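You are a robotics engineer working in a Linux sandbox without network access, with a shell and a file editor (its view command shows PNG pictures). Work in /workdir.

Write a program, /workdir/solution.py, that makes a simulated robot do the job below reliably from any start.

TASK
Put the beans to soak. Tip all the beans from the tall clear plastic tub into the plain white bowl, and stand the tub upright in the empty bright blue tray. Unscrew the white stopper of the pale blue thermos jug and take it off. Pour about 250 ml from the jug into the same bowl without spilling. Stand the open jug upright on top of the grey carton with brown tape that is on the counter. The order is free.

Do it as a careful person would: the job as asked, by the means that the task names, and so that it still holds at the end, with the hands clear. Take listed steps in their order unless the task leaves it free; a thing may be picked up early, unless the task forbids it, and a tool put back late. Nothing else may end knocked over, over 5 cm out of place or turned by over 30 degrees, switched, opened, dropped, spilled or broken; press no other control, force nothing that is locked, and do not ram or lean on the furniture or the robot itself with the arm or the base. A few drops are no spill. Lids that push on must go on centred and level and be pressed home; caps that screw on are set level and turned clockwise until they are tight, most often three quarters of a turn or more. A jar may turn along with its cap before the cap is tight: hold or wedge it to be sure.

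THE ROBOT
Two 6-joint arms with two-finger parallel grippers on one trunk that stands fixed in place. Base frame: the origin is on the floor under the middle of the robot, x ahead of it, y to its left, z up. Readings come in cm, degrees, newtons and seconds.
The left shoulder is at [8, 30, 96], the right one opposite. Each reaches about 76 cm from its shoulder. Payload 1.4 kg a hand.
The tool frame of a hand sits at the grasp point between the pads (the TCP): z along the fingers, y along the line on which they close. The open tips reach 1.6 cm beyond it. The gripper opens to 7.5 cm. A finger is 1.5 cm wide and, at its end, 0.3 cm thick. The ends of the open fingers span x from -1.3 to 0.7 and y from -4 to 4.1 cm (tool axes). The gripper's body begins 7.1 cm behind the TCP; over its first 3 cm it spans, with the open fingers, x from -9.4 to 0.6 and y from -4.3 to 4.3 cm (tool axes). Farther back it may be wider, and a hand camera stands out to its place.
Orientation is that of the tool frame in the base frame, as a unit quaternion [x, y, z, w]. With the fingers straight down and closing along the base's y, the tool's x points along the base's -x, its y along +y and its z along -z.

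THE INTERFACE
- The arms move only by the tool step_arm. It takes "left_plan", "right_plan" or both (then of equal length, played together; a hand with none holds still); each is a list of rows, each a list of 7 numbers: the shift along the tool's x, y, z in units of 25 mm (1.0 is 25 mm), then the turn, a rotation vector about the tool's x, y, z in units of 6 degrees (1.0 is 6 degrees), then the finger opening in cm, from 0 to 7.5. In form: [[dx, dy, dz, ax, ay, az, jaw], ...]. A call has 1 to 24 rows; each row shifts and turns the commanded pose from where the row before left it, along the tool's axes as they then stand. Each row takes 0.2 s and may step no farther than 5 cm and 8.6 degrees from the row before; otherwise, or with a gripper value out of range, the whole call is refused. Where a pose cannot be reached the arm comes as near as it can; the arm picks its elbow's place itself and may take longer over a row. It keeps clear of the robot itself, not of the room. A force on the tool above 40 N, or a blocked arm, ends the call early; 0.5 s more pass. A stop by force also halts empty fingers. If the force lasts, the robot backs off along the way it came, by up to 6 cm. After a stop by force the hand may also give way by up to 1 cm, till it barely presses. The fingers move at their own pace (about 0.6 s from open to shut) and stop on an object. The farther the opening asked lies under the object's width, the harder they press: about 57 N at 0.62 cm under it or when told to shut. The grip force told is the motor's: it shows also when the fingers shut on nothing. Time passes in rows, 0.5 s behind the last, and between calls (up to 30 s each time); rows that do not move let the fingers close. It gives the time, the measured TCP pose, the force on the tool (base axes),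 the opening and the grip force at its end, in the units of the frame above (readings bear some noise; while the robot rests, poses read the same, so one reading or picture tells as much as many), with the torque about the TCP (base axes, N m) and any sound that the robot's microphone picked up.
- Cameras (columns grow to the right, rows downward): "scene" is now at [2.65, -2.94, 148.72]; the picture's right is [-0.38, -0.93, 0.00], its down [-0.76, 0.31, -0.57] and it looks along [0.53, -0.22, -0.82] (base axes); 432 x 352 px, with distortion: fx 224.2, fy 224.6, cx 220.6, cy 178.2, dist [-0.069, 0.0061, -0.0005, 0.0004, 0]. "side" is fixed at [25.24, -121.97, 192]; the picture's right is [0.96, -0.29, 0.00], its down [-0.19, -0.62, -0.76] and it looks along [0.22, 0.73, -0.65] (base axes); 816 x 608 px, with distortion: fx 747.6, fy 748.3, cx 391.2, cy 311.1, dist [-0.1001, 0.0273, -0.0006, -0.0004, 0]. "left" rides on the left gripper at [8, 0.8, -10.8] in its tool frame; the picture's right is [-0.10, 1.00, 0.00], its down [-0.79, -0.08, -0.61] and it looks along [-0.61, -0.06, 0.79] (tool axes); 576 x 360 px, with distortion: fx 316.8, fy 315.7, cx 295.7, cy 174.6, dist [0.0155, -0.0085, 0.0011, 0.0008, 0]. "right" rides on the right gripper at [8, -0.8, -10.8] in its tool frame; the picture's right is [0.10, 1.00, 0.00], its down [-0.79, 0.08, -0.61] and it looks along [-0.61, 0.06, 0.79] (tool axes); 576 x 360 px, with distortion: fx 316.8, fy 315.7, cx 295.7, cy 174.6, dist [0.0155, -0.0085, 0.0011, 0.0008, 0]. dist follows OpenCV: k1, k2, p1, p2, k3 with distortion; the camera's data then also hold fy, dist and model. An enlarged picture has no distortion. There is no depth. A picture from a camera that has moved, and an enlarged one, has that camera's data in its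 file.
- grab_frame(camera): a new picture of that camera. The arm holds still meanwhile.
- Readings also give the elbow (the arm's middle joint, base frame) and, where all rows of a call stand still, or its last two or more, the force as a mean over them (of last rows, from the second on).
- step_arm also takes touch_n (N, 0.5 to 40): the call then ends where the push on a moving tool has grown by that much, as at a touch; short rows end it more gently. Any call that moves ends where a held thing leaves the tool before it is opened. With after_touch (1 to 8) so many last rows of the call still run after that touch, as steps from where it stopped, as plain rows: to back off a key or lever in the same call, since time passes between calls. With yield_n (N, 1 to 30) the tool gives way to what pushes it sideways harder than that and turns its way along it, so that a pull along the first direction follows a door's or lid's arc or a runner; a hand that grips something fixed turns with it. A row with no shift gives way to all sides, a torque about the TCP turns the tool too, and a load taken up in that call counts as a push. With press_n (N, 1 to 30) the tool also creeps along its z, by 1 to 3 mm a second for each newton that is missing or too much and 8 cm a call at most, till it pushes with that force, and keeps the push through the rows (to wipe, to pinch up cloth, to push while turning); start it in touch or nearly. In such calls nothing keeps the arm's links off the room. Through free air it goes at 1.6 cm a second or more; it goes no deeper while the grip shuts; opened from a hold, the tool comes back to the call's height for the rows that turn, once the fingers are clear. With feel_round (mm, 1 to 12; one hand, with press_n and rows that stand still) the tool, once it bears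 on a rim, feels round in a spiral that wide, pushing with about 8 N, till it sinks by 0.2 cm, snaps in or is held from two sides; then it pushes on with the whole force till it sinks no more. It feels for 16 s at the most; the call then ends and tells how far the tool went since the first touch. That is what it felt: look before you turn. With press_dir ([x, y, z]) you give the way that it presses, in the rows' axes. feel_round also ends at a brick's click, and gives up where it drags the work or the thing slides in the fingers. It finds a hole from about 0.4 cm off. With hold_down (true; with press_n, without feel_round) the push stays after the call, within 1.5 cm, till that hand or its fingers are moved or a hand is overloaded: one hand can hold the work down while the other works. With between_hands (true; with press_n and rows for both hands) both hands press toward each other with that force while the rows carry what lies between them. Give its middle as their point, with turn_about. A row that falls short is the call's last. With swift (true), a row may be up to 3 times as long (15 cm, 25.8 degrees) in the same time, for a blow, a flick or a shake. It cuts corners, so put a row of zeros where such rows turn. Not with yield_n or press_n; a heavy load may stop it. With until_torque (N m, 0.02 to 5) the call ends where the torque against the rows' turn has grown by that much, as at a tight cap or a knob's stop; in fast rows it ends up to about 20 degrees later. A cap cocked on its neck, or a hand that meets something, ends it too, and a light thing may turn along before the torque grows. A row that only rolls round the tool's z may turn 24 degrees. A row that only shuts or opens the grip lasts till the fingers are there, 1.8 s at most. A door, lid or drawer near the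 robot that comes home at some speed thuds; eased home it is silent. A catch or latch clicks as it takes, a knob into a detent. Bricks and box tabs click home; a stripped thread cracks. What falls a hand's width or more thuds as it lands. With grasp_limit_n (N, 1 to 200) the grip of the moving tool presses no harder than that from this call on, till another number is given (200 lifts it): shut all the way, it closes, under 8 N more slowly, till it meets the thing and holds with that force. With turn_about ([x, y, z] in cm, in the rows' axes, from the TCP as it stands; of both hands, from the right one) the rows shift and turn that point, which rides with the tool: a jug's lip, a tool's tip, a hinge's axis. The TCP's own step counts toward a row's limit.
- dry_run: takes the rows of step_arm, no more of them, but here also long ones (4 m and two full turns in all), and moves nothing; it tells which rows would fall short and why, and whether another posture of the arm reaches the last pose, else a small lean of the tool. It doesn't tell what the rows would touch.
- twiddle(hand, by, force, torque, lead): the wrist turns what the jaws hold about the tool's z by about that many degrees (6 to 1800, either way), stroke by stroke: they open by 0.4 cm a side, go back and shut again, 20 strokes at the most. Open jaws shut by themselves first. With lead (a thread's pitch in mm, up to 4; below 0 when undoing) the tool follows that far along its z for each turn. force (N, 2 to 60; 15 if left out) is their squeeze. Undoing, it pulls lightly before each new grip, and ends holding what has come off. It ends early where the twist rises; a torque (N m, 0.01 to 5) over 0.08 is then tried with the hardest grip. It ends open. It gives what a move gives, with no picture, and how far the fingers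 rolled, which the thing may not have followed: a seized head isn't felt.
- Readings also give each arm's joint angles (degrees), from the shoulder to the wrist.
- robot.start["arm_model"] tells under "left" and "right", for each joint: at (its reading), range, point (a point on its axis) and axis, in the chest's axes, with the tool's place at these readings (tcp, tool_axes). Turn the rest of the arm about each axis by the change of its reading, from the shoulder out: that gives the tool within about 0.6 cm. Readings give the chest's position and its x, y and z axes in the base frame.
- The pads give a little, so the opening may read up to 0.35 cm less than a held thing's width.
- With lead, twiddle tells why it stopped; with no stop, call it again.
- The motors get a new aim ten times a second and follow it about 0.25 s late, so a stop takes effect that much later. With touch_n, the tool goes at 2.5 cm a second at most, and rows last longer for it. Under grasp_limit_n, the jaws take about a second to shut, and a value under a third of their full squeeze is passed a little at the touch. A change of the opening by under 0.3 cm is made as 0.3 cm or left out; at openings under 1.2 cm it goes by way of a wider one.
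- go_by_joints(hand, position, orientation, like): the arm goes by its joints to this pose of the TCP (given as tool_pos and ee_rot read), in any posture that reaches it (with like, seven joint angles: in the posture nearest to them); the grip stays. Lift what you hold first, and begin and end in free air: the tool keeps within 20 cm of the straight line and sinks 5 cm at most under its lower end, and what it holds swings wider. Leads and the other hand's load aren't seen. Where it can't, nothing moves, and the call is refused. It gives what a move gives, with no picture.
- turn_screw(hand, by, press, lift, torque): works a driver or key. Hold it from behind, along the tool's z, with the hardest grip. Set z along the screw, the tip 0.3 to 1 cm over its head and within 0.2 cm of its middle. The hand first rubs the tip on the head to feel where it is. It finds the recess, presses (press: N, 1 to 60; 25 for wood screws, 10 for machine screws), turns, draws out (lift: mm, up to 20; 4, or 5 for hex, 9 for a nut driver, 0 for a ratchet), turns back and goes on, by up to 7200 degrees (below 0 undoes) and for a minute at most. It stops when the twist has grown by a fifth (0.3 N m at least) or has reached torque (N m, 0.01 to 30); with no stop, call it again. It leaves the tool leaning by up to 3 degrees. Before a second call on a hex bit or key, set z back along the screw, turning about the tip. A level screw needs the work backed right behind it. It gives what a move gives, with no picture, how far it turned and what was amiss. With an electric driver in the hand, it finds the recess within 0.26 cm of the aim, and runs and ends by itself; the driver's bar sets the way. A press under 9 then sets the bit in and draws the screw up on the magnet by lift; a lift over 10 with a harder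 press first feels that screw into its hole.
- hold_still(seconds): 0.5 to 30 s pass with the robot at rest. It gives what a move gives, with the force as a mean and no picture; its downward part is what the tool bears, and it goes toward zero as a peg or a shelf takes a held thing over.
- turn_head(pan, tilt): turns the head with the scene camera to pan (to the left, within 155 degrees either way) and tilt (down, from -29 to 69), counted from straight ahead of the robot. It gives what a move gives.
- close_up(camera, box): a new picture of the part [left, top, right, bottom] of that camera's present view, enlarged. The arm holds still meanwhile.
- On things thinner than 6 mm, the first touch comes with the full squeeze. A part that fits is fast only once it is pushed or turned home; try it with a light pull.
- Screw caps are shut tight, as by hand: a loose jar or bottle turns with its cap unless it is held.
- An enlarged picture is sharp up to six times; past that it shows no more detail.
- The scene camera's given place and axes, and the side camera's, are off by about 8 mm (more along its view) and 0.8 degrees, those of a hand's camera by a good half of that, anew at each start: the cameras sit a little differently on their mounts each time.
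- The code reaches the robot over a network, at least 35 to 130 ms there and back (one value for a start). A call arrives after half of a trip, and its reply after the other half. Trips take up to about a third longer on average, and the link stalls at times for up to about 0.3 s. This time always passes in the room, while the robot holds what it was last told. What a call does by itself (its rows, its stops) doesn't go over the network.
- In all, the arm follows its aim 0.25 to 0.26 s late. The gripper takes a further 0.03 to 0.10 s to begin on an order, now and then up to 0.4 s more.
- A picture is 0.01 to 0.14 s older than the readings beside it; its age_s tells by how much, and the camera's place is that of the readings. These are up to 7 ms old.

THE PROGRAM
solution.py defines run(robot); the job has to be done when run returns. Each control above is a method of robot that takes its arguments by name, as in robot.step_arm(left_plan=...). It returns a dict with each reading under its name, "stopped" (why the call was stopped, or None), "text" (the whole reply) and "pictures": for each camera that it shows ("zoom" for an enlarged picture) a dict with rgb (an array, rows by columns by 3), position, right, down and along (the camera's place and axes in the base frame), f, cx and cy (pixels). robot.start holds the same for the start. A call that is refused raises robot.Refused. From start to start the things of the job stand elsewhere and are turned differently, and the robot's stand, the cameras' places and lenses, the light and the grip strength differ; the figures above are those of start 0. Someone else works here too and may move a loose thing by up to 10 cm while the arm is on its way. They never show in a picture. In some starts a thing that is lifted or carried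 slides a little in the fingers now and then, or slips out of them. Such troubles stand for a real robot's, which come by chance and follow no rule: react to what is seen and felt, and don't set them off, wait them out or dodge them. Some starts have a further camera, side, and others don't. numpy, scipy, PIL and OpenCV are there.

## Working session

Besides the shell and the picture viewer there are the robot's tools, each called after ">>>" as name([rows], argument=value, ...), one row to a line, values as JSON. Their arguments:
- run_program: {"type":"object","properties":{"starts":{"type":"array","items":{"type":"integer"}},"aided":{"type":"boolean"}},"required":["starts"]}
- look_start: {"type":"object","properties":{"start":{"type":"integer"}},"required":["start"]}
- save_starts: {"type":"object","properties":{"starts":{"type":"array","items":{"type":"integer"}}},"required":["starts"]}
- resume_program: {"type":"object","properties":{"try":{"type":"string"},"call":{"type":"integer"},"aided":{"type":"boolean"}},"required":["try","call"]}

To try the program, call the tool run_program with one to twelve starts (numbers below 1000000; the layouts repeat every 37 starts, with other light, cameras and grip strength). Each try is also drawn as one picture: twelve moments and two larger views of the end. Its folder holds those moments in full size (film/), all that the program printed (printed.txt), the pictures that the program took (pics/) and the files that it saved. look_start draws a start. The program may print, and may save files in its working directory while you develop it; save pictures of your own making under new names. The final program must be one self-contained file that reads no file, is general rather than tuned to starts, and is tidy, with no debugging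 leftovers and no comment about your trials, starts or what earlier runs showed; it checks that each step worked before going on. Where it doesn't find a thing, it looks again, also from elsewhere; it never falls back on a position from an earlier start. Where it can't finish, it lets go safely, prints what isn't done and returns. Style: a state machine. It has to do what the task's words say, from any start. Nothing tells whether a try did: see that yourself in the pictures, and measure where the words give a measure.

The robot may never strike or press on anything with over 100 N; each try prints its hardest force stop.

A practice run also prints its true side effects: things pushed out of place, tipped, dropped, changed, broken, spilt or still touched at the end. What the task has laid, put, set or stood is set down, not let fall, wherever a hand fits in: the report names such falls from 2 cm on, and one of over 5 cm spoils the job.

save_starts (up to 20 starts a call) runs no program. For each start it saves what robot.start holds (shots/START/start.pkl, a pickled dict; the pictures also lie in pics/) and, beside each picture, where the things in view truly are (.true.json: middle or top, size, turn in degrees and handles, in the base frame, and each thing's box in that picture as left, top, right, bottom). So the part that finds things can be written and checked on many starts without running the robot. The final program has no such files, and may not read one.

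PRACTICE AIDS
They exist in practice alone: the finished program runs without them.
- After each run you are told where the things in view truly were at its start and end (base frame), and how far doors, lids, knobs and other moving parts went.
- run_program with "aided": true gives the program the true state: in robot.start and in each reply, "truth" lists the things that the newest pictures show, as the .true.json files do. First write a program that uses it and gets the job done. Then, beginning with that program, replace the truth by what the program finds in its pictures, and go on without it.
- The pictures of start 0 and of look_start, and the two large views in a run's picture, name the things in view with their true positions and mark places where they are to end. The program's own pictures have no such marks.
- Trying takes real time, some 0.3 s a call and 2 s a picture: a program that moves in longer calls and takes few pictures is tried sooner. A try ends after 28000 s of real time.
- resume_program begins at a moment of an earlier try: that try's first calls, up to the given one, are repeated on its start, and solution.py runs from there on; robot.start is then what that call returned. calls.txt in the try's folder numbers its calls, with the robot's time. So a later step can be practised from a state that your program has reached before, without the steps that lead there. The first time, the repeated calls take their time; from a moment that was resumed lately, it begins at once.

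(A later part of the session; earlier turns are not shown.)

```bash
cd /workdir && cat src/50_plans.py src/60_arm.py
```

```text
# ---------------------------------------------------------------- plans for the single steps

KNOB_GRIP = KNOB_TOP - 0.8
BAR, HANDLE_PITCH = (-HANDLE_REACH, 0.0, 9.6), 12.0     # where and how the fingers take the jug's handle
HANDLE_JAW, WIDE_JAW = 4.0, 7.5
STAND_OFF = (9.0, 2.5)                                  # back and up from a grasp
FULL_SQUEEZE, HEAVY = 200.0, 4.0
JUG_WEIGHT, JUG_CENTRE = 13.0, (0.0, 0.0, 8.0)
TUB_WEIGHT, TUB_LIP = 1.5, (TUB_PROFILE[-1][0], 0.0, TUB_PROFILE[-1][1])
JUG_TILTS = np.arange(60.0, 111.0, 5.0)
TUB_TILTS = np.arange(35.0, 136.0, 10.0)
TUB_RETURN = shift(3.0 * Z)                             # the tub turns back higher up, as it may have slid


def stations(grasp, *steps):
    """The grasp and the poses that are drawn back and up from it by each of the steps."""
    return backed(grasp[..., None, :, :], *np.transpose([(0.0, 0.0), *steps]))


def reaching(grasp):
    return stations(grasp, (4.5, 0.0), STAND_OFF)


def knob_grasp(foot, yaw, pitch):
    return aim(foot + KNOB_GRIP * Z, yaw, pitch) @ shift(0.3 * Z)


def handle_grasp(holder, jug):
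    """The fingers take the upright bar of the handle from the side, with the jug towards the other arm."""
    return jug @ aim(BAR, 90.0 * holder.side, HANDLE_PITCH) @ shift(1.3 * Z)


def jug_load(jug, tool, weight=JUG_WEIGHT):
    return Load("jug", inverse(tool) @ jug, JUG_POINTS, weight, JUG_CENTRE)


def longest_run(fit):
    """Length and end of the longest run of True along the last axis."""
    runs = np.zeros(fit.shape, int)
    for k in range(fit.shape[-1]):
        runs[..., k] = (runs[..., k - 1] + 1) * fit[..., k]
    return runs.max(-1), runs.argmax(-1)


def hold_cost(holder, turner, at, yaw, solids):
    """How ill the jug stands there for one hand to hold and lift it, and for the other to unscrew it."""
    jug = shift(at) @ spin(Z, yaw)
    grasp = handle_grasp(holder, jug)
    cost = holder.cost(reaching(grasp), solids, HANDLE_JAW, margin=3.0, least=1.0)
    lifted = shift(scaled([1.0, 12.0], Z)) @ grasp[:, None]
    cost += holder.strain(lifted, jug_load(jug[0], grasp[0])).max(-1)
    turns = bearing(at - turner.root)[:, None] + np.arange(-60.0, 61.0, 5.0)
    fit = turner.strain(knob_grasp(at[:, None], turns, 10.0)) < 0.5
    fit &= wrap(holder.side * (turns - yaw[:, None]) - 120.0) > 0
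    stroke = 5.0 * (longest_run(fit)[0] - 1)
    return cost + np.where(stroke >= 50.0, 6.0 * shortfall(stroke, 90.0), np.inf)


def plan_jug_move(holder, turner, jug, solids, bare):
    """A way to carry the jug by its knob towards a good stand: the grasp and the jug's poses."""
    x, y, swing = grid(np.arange(COUNTER_EDGE + 10.0, 60.0, 2.0), jug.at[1] + np.arange(-36.0, 37.0, 2.0),
                       np.arange(-110.0, -59.0, 12.5))
    at = vector(x, y, COUNTER)
    yaw = bearing(at - holder.root) + holder.side * swing
    room = gap(carried(shift(at) @ spin(Z, yaw), JUG_POINTS), solids).min(-1)
    keep = (room > 2.5) & bare(at, 5.5)
    at, yaw = at[keep], yaw[keep]
    cost = hold_cost(holder, turner, at, yaw, solids) + shortfall(room[keep], 6.0) + length(at - jug.at) / 60.0
    turn = wrap(yaw - jug.yaw)
    at, turn, cost = np.vstack([at, at]), np.append(turn, turn - 360.0 * np.sign(turn)), np.tile(cost, 2)
    moves = np.maximum(np.ceil(abs(turn) / 110.0), 1.0)
    cost += 0.6 * moves + abs(turn) / 400.0
    t = np.linspace(0.0, 1.0, 11)
    hung = replace(NO_LOAD, weight=JUG_WEIGHT)
    yaws, pitches = grid(bearing(jug.at - holder.root) + np.arange(-90.0, 91.0, 7.5), [20.0, 30.0])
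    grasps = knob_grasp(jug.at, yaws, pitches)
    taking = holder.cost(reaching(grasps), solids + solids_of("jug", jug)[3:], WIDE_JAW)
    ways, totals = [], []
    for k in np.argsort(cost)[:min(500, np.isfinite(cost).sum())]:
        for lead in (1.0, 2.0):
            feet = jug.at + scaled(np.minimum(lead * t, 1.0), at[k] - jug.at)
            path = shift(feet) @ spin(Z, jug.yaw + turn[k] / moves[k] * t ** lead)
            rest = shift(feet[-1]) @ spin(Z, jug.yaw + turn[k] * np.linspace(1.0 / moves[k], 1.0, 11))
            room = gap(carried(np.concatenate([path, rest]), JUG_POINTS), solids).min(-1)
            if room.min() < min(2.5, room[0] - 0.3):
                continue
            tools = shift(2.0 * Z) @ path @ (inverse(jug.pose) @ grasps)[:, None]
            costs = taking + holder.cost(tools, solids, WIDE_JAW, hung) + holder.strain(backed(tools[:, -1], 5.0, 2.0))
            ways.append((grasps[np.argmin(costs)], path))
            totals.append(cost[k] + costs.min())
            if costs.min() < 1.5:
                return ways[-1]
    return ways[cheapest(totals, "found no way to turn the jug's handle towards a hand")]


def plan_strokes(turner, foot, solids):
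    """The pitch and the first and last yaw of the strokes on the knob."""
    pitches = np.array([20.0, 15.0, 10.0])
    yaws = bearing(foot - turner.root) + np.arange(-70.0, 71.0, 4.0)
    tools = knob_grasp(foot, yaws, pitches[:, None])
    paths = stations(tools, (3.0, 1.5), (0.0, 3.0))
    count, end = longest_run(turner.cost(paths, solids, WIDE_JAW, margin=4.0) < 0.5)
    best = int(np.argmax(np.minimum(count, 21)))
    if count[best] < 9:
        raise Setback("there is no room to turn the stopper")
    spare = max(count[best] - 23, 0) // 2
    return pitches[best], yaws[end[best] - count[best] + 1 + spare], yaws[end[best] - spare]


def plan_stopper_place(turner, load, solids, bare):
    """The tool pose that stands the stopper on a bare part of the counter, away from the work."""
    x, y, swing = grid(np.arange(COUNTER_EDGE + 7.0, 48.0, 4.0), turner.root[1] + np.arange(-40.0, 41.0, 4.0),
                       [-30.0, 0.0, 30.0])
    at = vector(x, y, COUNTER)
    room = gap(at + Z, solids)
    keep = (room > 6.0) & bare(at, 5.0)
    at, room = at[keep], room[keep]
    tools = aim(at, bearing(at - turner.root) + swing[keep], 33.0)
    lowest = carried(tools @ load.pose, load.points)[..., 2].min(-1)
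    tools = shift(scaled(COUNTER - lowest, Z)) @ tools
    paths = stations(tools, (0.0, 8.0), (4.0, 4.0))
    costs = turner.cost(paths, solids, WIDE_JAW, load, margin=5.0) + 2.0 * shortfall(room, 22.0)
    return tools[cheapest(costs + abs(at[:, 1] - turner.root[1]) / 200.0, "found no place for the stopper")]


def pouring(arm, load, lip, spot, yaw, roll, tilts, solids, jaw, margin):
    """Paths that tilt the held vessel towards each yaw with its lip over the spot, as low as is safe."""
    vessel = (shift(spot[:, None]) @ spin(Z, yaw[:, None]) @ spin(Y, tilts) @ shift(np.negative(lip))
              @ spin(Z, roll[:, None]))
    tools = load.tool_at(vessel)
    hopeful = np.isfinite(arm.strain(tools[:, len(tilts) // 2]))
    for _ in range(5):
        tools[hopeful, :, 2, 3] += np.maximum(margin - arm.clearance(tools[hopeful], solids, jaw, load), 0.0)
    return tools


def pour_options(holder, load, bowl, solids, eye):
    """Tool poses for the jug at each of JUG_TILTS, with costs; the head camera has to see into the bowl."""
    yaws = holder.side * np.arange(-180.0, -19.0, 5.0)
    spots = bowl.at + (BOWL_HEIGHT + 4.0) * Z - 2.5 * heading(yaws)
    tools = pouring(holder, load, JUG_LIP, spots, yaws, 0.0 * yaws, JUG_TILTS, solids + FURNITURE, 2.0, 3.0)
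    hidden = shortfall(abs(wrap(yaws + 180.0 - bearing(eye - bowl.at))), 100.0)
    fall = carried(tools @ load.pose, np.array([JUG_LIP]))[:, JUG_TILTS >= 70.0, 0, 2].mean(-1) - spots[:, 2]
    short = np.isinf(holder.strain(tools, load)).sum(-1)
    return tools, holder.cost(tools[:, JUG_TILTS <= 95.0], solids, 2.0, load) + 6.0 * hidden + fall / 5.0 + short


def carton_options(holder, load, carton, solids):
    """Tool poses that stand the jug on the carton, with costs that favour its middle."""
    u, v, swing = grid(np.arange(-6.0, 6.1, 1.5), [-1.0, 0.0, 1.0], np.arange(-130.0, -29.0, 10.0))
    at = carried(carton.pose, vector(u, v, CARTON_SIZE[2]))
    tools = load.tool_at(shift(at) @ spin(Z, bearing(at - holder.root) + holder.side * swing))
    return tools, (holder.strain(stations(tools, (0.0, 4.0)), load).max(-1)
                   + holder.cost(stations(tools, *BY_HANDLE.way_out), solids + FURNITURE, HANDLE_JAW, margin=2.5)
                   + (u / 7.0) ** 2 + (v / 1.5) ** 2)


def swinging_up(tool, jug):
    """Poses of a hand that does not turn, and of the jug in it, that swing the jug upright on its lowest edge."""
    edge = placed(jug, JUG_PROFILE[0][0] * heading(bearing(-jug[2, :3])))
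    swings = about(edge, spin(heading(bearing(jug[:3, 2]) + 90.0), -tilt_of(jug) * np.linspace(0.0, 1.0, 7)))
    return shift(placed(swings, origin(tool)) - origin(tool)) @ tool, swings @ jug


def plan_righting(holder, load, near, solids, bare):
    """The pose of a level hand that sets the jug's lowest edge on the counter, with room to swing it upright."""
    hand = aim(np.zeros(3), 0.0, HANDLE_PITCH + 3.0)
    tools, jugs = swinging_up(hand, hand @ load.pose)
    x, y, swing = grid(np.arange(COUNTER_EDGE + 12.0, 68.0, 3.0), near[1] + np.arange(-36.0, 37.0, 3.0),
                       np.arange(-90.0, 91.0, 15.0))
    at = vector(x, y, COUNTER)
    keep = (gap(at + Z, solids) > 9.0) & bare(at, 5.5)
    at, yaw = at[keep], bearing(at[keep] - holder.root) + swing[keep]
    stands = (shift(at) @ spin(Z, yaw) @ shift(-origin(jugs[-1])))[:, None]
    tools, jugs = stands @ tools, stands @ jugs
    paths = np.concatenate([tools, stations(tools[:, -1], *BY_HANDLE.way_out)], 1)
    costs = holder.strain(stations(tools[:, 0], (0.0, 5.0)), load).max(-1) + length(at - near) / 40.0
    costs += holder.cost(paths, solids, HANDLE_JAW, margin=4.0) + 3.0 * shortfall(at[:, 0] - COUNTER_EDGE, 22.0)
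    costs += np.minimum(holder.cost(reaching(handle_grasp(holder, jugs[:, -1])), solids, HANDLE_JAW), 20.0)
    room = gap(carried(jugs[:, ::3], JUG_POINTS), solids).min((-2, -1))
    costs += np.where(room > 1.0, 6.0 * shortfall(room, 6.0), np.inf)
    return tools[cheapest(costs, "found no place for the jug"), 0]


def tub_grasp(foot, yaw, pitch):
    """The fingers take the tub from the side, as low as the camera under them allows."""
    camera = -carried(aim(np.zeros(3), 0.0, pitch), hand_points(WIDE_JAW))[..., 2].min(-1)
    return aim(foot + scaled(np.maximum(camera + 1.2, 4.5), Z), yaw, pitch)


def tub_load(tub, tool, weight=TUB_WEIGHT):
    return Load("tub", inverse(tool) @ tub, TUB_POINTS, weight, (0.0, 0.0, 3.0))


def down_the_tub(tool):
    """The hand moved down a standing tub to where it is narrower than the open fingers."""
    spare = np.maximum(carried(tool, hand_points(WIDE_JAW))[..., 2].min(-1) - COUNTER - 0.8, 0.0)
    return shift(scaled(-np.clip(origin(tool)[..., 2] - COUNTER - 7.0, 0.0, spare), Z)) @ tool


def tipping_options(arm, load, bowl, solids):
    """Paths that tip the tub over the bowl, with their costs. The tub's yaw is that of the fingers."""
    swing, roll = grid(np.arange(-130.0, 131.0, 10.0), np.arange(-105.0, 106.0, 15.0))
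    yaws = bearing(bowl.at - arm.root) + swing - roll
    spots = bowl.at + (BOWL_HEIGHT + 1.5) * Z - 1.5 * heading(yaws)
    margins = np.interp(TUB_TILTS, (55.0, 95.0), (5.0, 2.7))
    tools = pouring(arm, load, TUB_LIP, spots, yaws, roll, TUB_TILTS, solids + FURNITURE, WIDE_JAW, margins)
    fall = carried(tools @ load.pose, load.points)[..., 2].min(-1)[:, TUB_TILTS >= 90.0].mean(-1) - spots[:, 2]
    costs = arm.cost(np.concatenate([tools, TUB_RETURN @ tools], 1), solids + FURNITURE, WIDE_JAW, load, margin=1.5)
    return tools, costs + fall / 4.0 + abs(roll) / 200.0


def showing_options(arm, load, eye, solids):
    """Tool poses at which the head camera looks straight into the tub, with their costs."""
    x, y, z, yaw = grid([32.0, 40.0, 48.0], arm.side * np.array([0.0, 10.0, 20.0]), COUNTER + np.array([18.0, 26.0]),
                        arm.side * np.arange(-90.0, 1.0, 10.0))
    at = vector(x, y, z)
    way = scaled(1.0 / length(eye - at), eye - at)
    tools = load.tool_at(shift(at) @ spin(Z, bearing(way)) @ spin(Y, np.degrees(np.arccos(way[:, 2])))
                         @ spin(Z, yaw - bearing(way)))
    aside = length(np.cross(arm.links(arm.solve(tools)) - at[:, None], way[:, None])).min(-1)
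    return tools, arm.cost(tools[:, None], solids + FURNITURE, WIDE_JAW, load, 6.0) + 6.0 * shortfall(aside, 14.0)


def tray_options(arm, load, tray, solids):
    """Paths from over the rim down to the tray's floor, with costs that count the way out. Leaning back adds reach."""
    u, v, swing, lean = grid(np.linspace(-1.0, 1.0, 11), np.linspace(-1.0, 1.0, 15), [-15.0, 0.0, 15.0],
                             [0.0, 4.0, 8.0, 12.0])
    half = np.divide(TRAY_FLOOR[:2], 2) - TUB_PROFILE[0][0]
    at = carried(tray.pose, vector(u * half[0], v * half[1], TRAY_FLOOR[2]))
    wall = np.minimum((1 - abs(u)) * half[0], (1 - abs(v)) * half[1])
    leans = lean[:, None] + np.array([16.0, 6.0, 0.0])
    feet = at[:, None] + scaled(np.array([9.5, 4.0, 0.0]) + leans / 18.0, Z)
    paths = load.tool_at(shift(feet) @ spin(Z, (bearing(at - arm.root) + swing)[:, None]) @ spin(Y, -leans))
    paths[..., 2, 3] += np.maximum(COUNTER + 0.6 - carried(paths, hand_points(WIDE_JAW))[..., 2].min(-1), 0.0)
    whole = np.concatenate([paths, stations(down_the_tub(paths[:, -1]), *BY_SIDES.way_out)], 1)
    costs = arm.cost(whole, solids_of("tray", tray), WIDE_JAW, margin=2.0, least=0.2)
    fit = np.isfinite(costs)
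    costs[fit] += 8.0 * shortfall(arm.clearance(whole[fit], solids, WIDE_JAW).min(-1), 5.5)
    return paths, costs + 2.0 * shortfall(wall, 3.5) + (lean / 8.0) ** 2


def plan_tub_grasp(arms, tub, uses, solids):
    """The arm and the grasp that are best for taking the tub and for all its uses (option functions)."""
    options, totals = [], []
    for arm in arms:
        for pitch in (23.0, 27.0, 32.0):
            grasps = tub_grasp(tub.at, bearing(tub.at - arm.root) + np.arange(-90.0, 91.0, 7.5), pitch)
            paths = stations(grasps, (4.5, 0.0), STAND_OFF, (0.0, 6.0))
            costs = arm.cost(paths, solids, WIDE_JAW, margin=4.0, least=1.0)
            load = tub_load(shift(tub.at), tub_grasp(tub.at, 0.0, pitch))
            total = costs.min() + (32.0 - pitch) / 15.0
            for use in uses:
                total += use(arm, load)[1].min() if np.isfinite(total) else 0.0
            options.append((arm, grasps[np.argmin(costs)]))
            totals.append(total)
    return options[cheapest(totals, "found no grasp on the tub")]


# ---------------------------------------------------------------- driving an arm

class Arm(Linkage):
    """Drives one arm, with poses as the head camera sees them.

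    The bias is what the arm reads beyond that. Its joints are soft, so the command leads the goal by the
    load's sag and by a trim. Under the jug that lead is so long that step_arm takes the arm for blocked and
    lets it sink, so heavy loads go by short joint moves.
    """

    def __init__(self, robot, hand):
        super().__init__(hand)
        self.robot = robot
        self.bias = np.zeros(3)
        self.read(robot.start)
        self.command = self.goal = self.pose
        self.trim = np.zeros(6)
        self.jaw = WIDE_JAW
        self.hold = None                # the part that the fingers are round
        self.load = NO_LOAD
        self.source = None              # the pose that the load was taken from
        self.home = aim((15.0, 62.0 * self.side, 112.0), 72.0 * self.side, 30.0)

    def read(self, reply):
        self.pose = shift(reply[f"{self.hand}_tool_pos"] - self.bias)
        self.pose[:3, :3] = Rotation.from_quat(reply[f"{self.hand}_ee_rot"]).as_matrix()
        self.opening, self.squeeze = reply[f"{self.hand}_opening"], reply[f"{self.hand}_finger_force"]
        if reply.get("stopped"):
            self.command = self.goal = self.pose
            raise Setback(f"the {self.hand} arm was {reply['stopped']}")

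    def feel(self):
        self.read(self.robot.hold_still(seconds=0.5))

    @property
    def laden(self):
        """Whether the load is still between the fingers."""
        return bool(self.load.name) and self.opening > self.hold.openings[0]

    @property
    def askew(self):
        """Whether the jug has swung too far in the grip on its handle to be of use."""
        swung = length(rotvec(handle_grasp(self, np.eye(4)) @ self.load.pose))
        return self.laden and self.hold is BY_HANDLE and swung > 25.0

    @property
    def held(self):
        """The pose of what the hand holds."""
        return self.pose @ self.load.pose

    @property
    def parked(self):
        return length(origin(self.goal) - origin(self.home)) < 1.0

    def correct(self, offset):
        """Take note that the hand is truly that far from where it was thought to be."""
        self.bias, self.root = self.bias - offset, self.root + offset
        self.pose, self.goal, self.command = shift(offset) @ np.stack([self.pose, self.goal, self.command])

    def lead(self, goals, share):
        """The joint angles to command for the goals, bearing that share of the load's weight."""
        q = self.solve(goals)
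        return np.clip(q + self.load.weight * share * self.sag(q, self.load) + self.trim, JOINT_LOW, JOINT_HIGH)

    def hop(self, goal, share=1.0):
        """A short move by the joints. It also sets the command anew, which rows can only shift."""
        q = self.lead(goal, share)
        command = self.place(q)[0]
        reply = self.robot.go_by_joints(hand=self.hand, position=(origin(command) + self.bias).tolist(),
                                        orientation=Rotation.from_matrix(command[:3, :3]).as_quat().tolist(),
                                        like=np.insert(q, 2, 0.0).tolist())
        self.command, self.goal = command, goal
        self.read(reply)

    def play(self, commands, **options):
        """One call of step_arm, with a row for each of the commanded poses."""
        steps = inverse(np.stack([self.command, *commands[:-1]])) @ np.stack(commands)
        rows = np.column_stack([origin(steps) / 2.5, rotvec(steps) / 6.0, np.full(len(steps), self.jaw)])
        self.command = commands[-1]
        self.read(self.robot.step_arm(**{f"{self.hand}_plan": rows.round(6).tolist()}, **options))

    def follow(self, goals):
        """Go through the goals, one a row or one a hop."""
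        if self.load.weight > HEAVY:
            for goal in goals:
                opening = self.opening
                self.hop(goal)
                if abs(self.opening - opening) > 0.5:
                    raise Setback(f"the {self.load.name} slips in the fingers")
            return
        commands = [self.command]
        for target in self.place(self.lead(np.asarray(goals), 1.0))[0]:
            commands.extend(blend(commands[-1], target, fractions(steps_between(commands[-1], target, 4.8, 8.4))))
        self.goal = goals[-1]
        for first in range(1, len(commands), 24):
            self.play(commands[first:first + 24])
            if steps_between(self.pose, self.command, 8.0, 18.0) > 1:
                self.relax()
                raise Setback(f"the {self.hand} arm does not follow its command")

    def glide(self, goal, cm=1.5, deg=4.0):
        self.follow(blend(self.goal, goal, fractions(steps_between(self.goal, goal, cm, deg))))

    def unfold(self):
        """Leave the start for home by a way that rises before it turns, as the things are not known yet."""
        at = origin(self.pose)
        top = aim((at[0], at[1], 119.0), bearing(at - self.root), 35.0)
        raised = shift(max(COUNTER + 8.5 - at[2], 0.1) * Z) @ self.pose
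        self.follow(np.concatenate([blend(self.pose, raised, fractions(3)), blend(raised, top, fractions(12)),
                                    self.sweep(top, shift(7.0 * Z) @ self.home, 14), [self.home]]))

    def travel(self, goal, solids, risk=np.inf):
        path = self.route(self.goal, goal, solids + FURNITURE, self.jaw, self.load, risk)
        self.follow(path if 0.0 < self.load.weight <= HEAVY else path[::-2][::-1])

    def settle(self, within=0.3, tries=3):
        """Trim the command until the tool rests at its goal."""
        for attempt in range(tries):
            miss = inverse(self.pose) @ self.goal
            if length(origin(miss)) < within and length(rotvec(miss)) < 5.0 * within:
                return
            if length(origin(miss)) < 3.0 or attempt:
                self.trim = np.clip(self.trim + 0.8 * (self.solve(self.goal) - self.solve(self.pose)), -2.5, 2.5)
            self.hop(self.goal)

    def relax(self, times=1):
        """Stop pushing against what the hand holds or touches."""
        self.trim = np.zeros(6)
        for _ in range(times):
            self.hop(self.pose)

    def set_jaw(self, jaw, squeeze=None):
        self.jaw = jaw
        self.play([self.command] * 3, grasp_limit_n=squeeze or self.hold.squeeze)

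    def release(self):
        """Open the fingers. An order to widen them very little may be left out; a hard squeeze makes it longer."""
        for _ in range(4):
            self.set_jaw(self.hold.jaw)
            if self.squeeze < 5.0:
                return
            self.set_jaw(0.0, FULL_SQUEEZE)
        raise Setback(f"the {self.hand} hand does not let go")

    def check_grip(self):
        if self.askew or not self.hold.openings[0] < self.opening < self.hold.openings[1]:
            raise Setback(f"the {self.hand} hand has no good grip")

    def lift(self, load, rise):
        """Take up a load and raise it."""
        self.load, self.source = load, self.pose @ load.pose
        for pose, share in zip(blend(self.goal, shift(rise * Z) @ self.goal, fractions(5)), fractions(5)):
            self.hop(pose, share)

    def weigh(self):
        """Find a heavy load's weight from how far the arm stays under its goal."""
        load = self.load
        give = np.radians(self.sag(self.solve(self.goal), load)) ** 2 @ STIFFNESS * 100.0
        for _ in range(5):
            wanted, reached = placed(np.stack([self.goal, self.pose]) @ load.pose, load.centre)[:, 2]
            if abs(wanted - reached) < 0.6:
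                break
            load.weight = float(np.clip(load.weight + 0.8 * (wanted - reached) / give, 5.0, 15.0))
            self.hop(self.goal)

    def land(self, goal):
        """Lower the load on to what is under the goal, and take the hand's push and pull off it."""
        self.glide(shift(1.5 * Z) @ goal, 2.0)
        self.settle(0.5, 2)
        if self.load.weight > HEAVY:
            for share in 1.0 - fractions(10):
                self.hop(shift(1.5 * share * Z) @ goal, share)
        else:
            for depth in (0.5, 1.3, 2.1, 2.9, 3.7):
                self.glide(shift(-depth * Z) @ goal, 0.4)
                if origin(self.pose)[2] - origin(self.goal)[2] > 1.2:
                    break
        self.load = replace(self.load, weight=0.0)
        self.relax(2)
```

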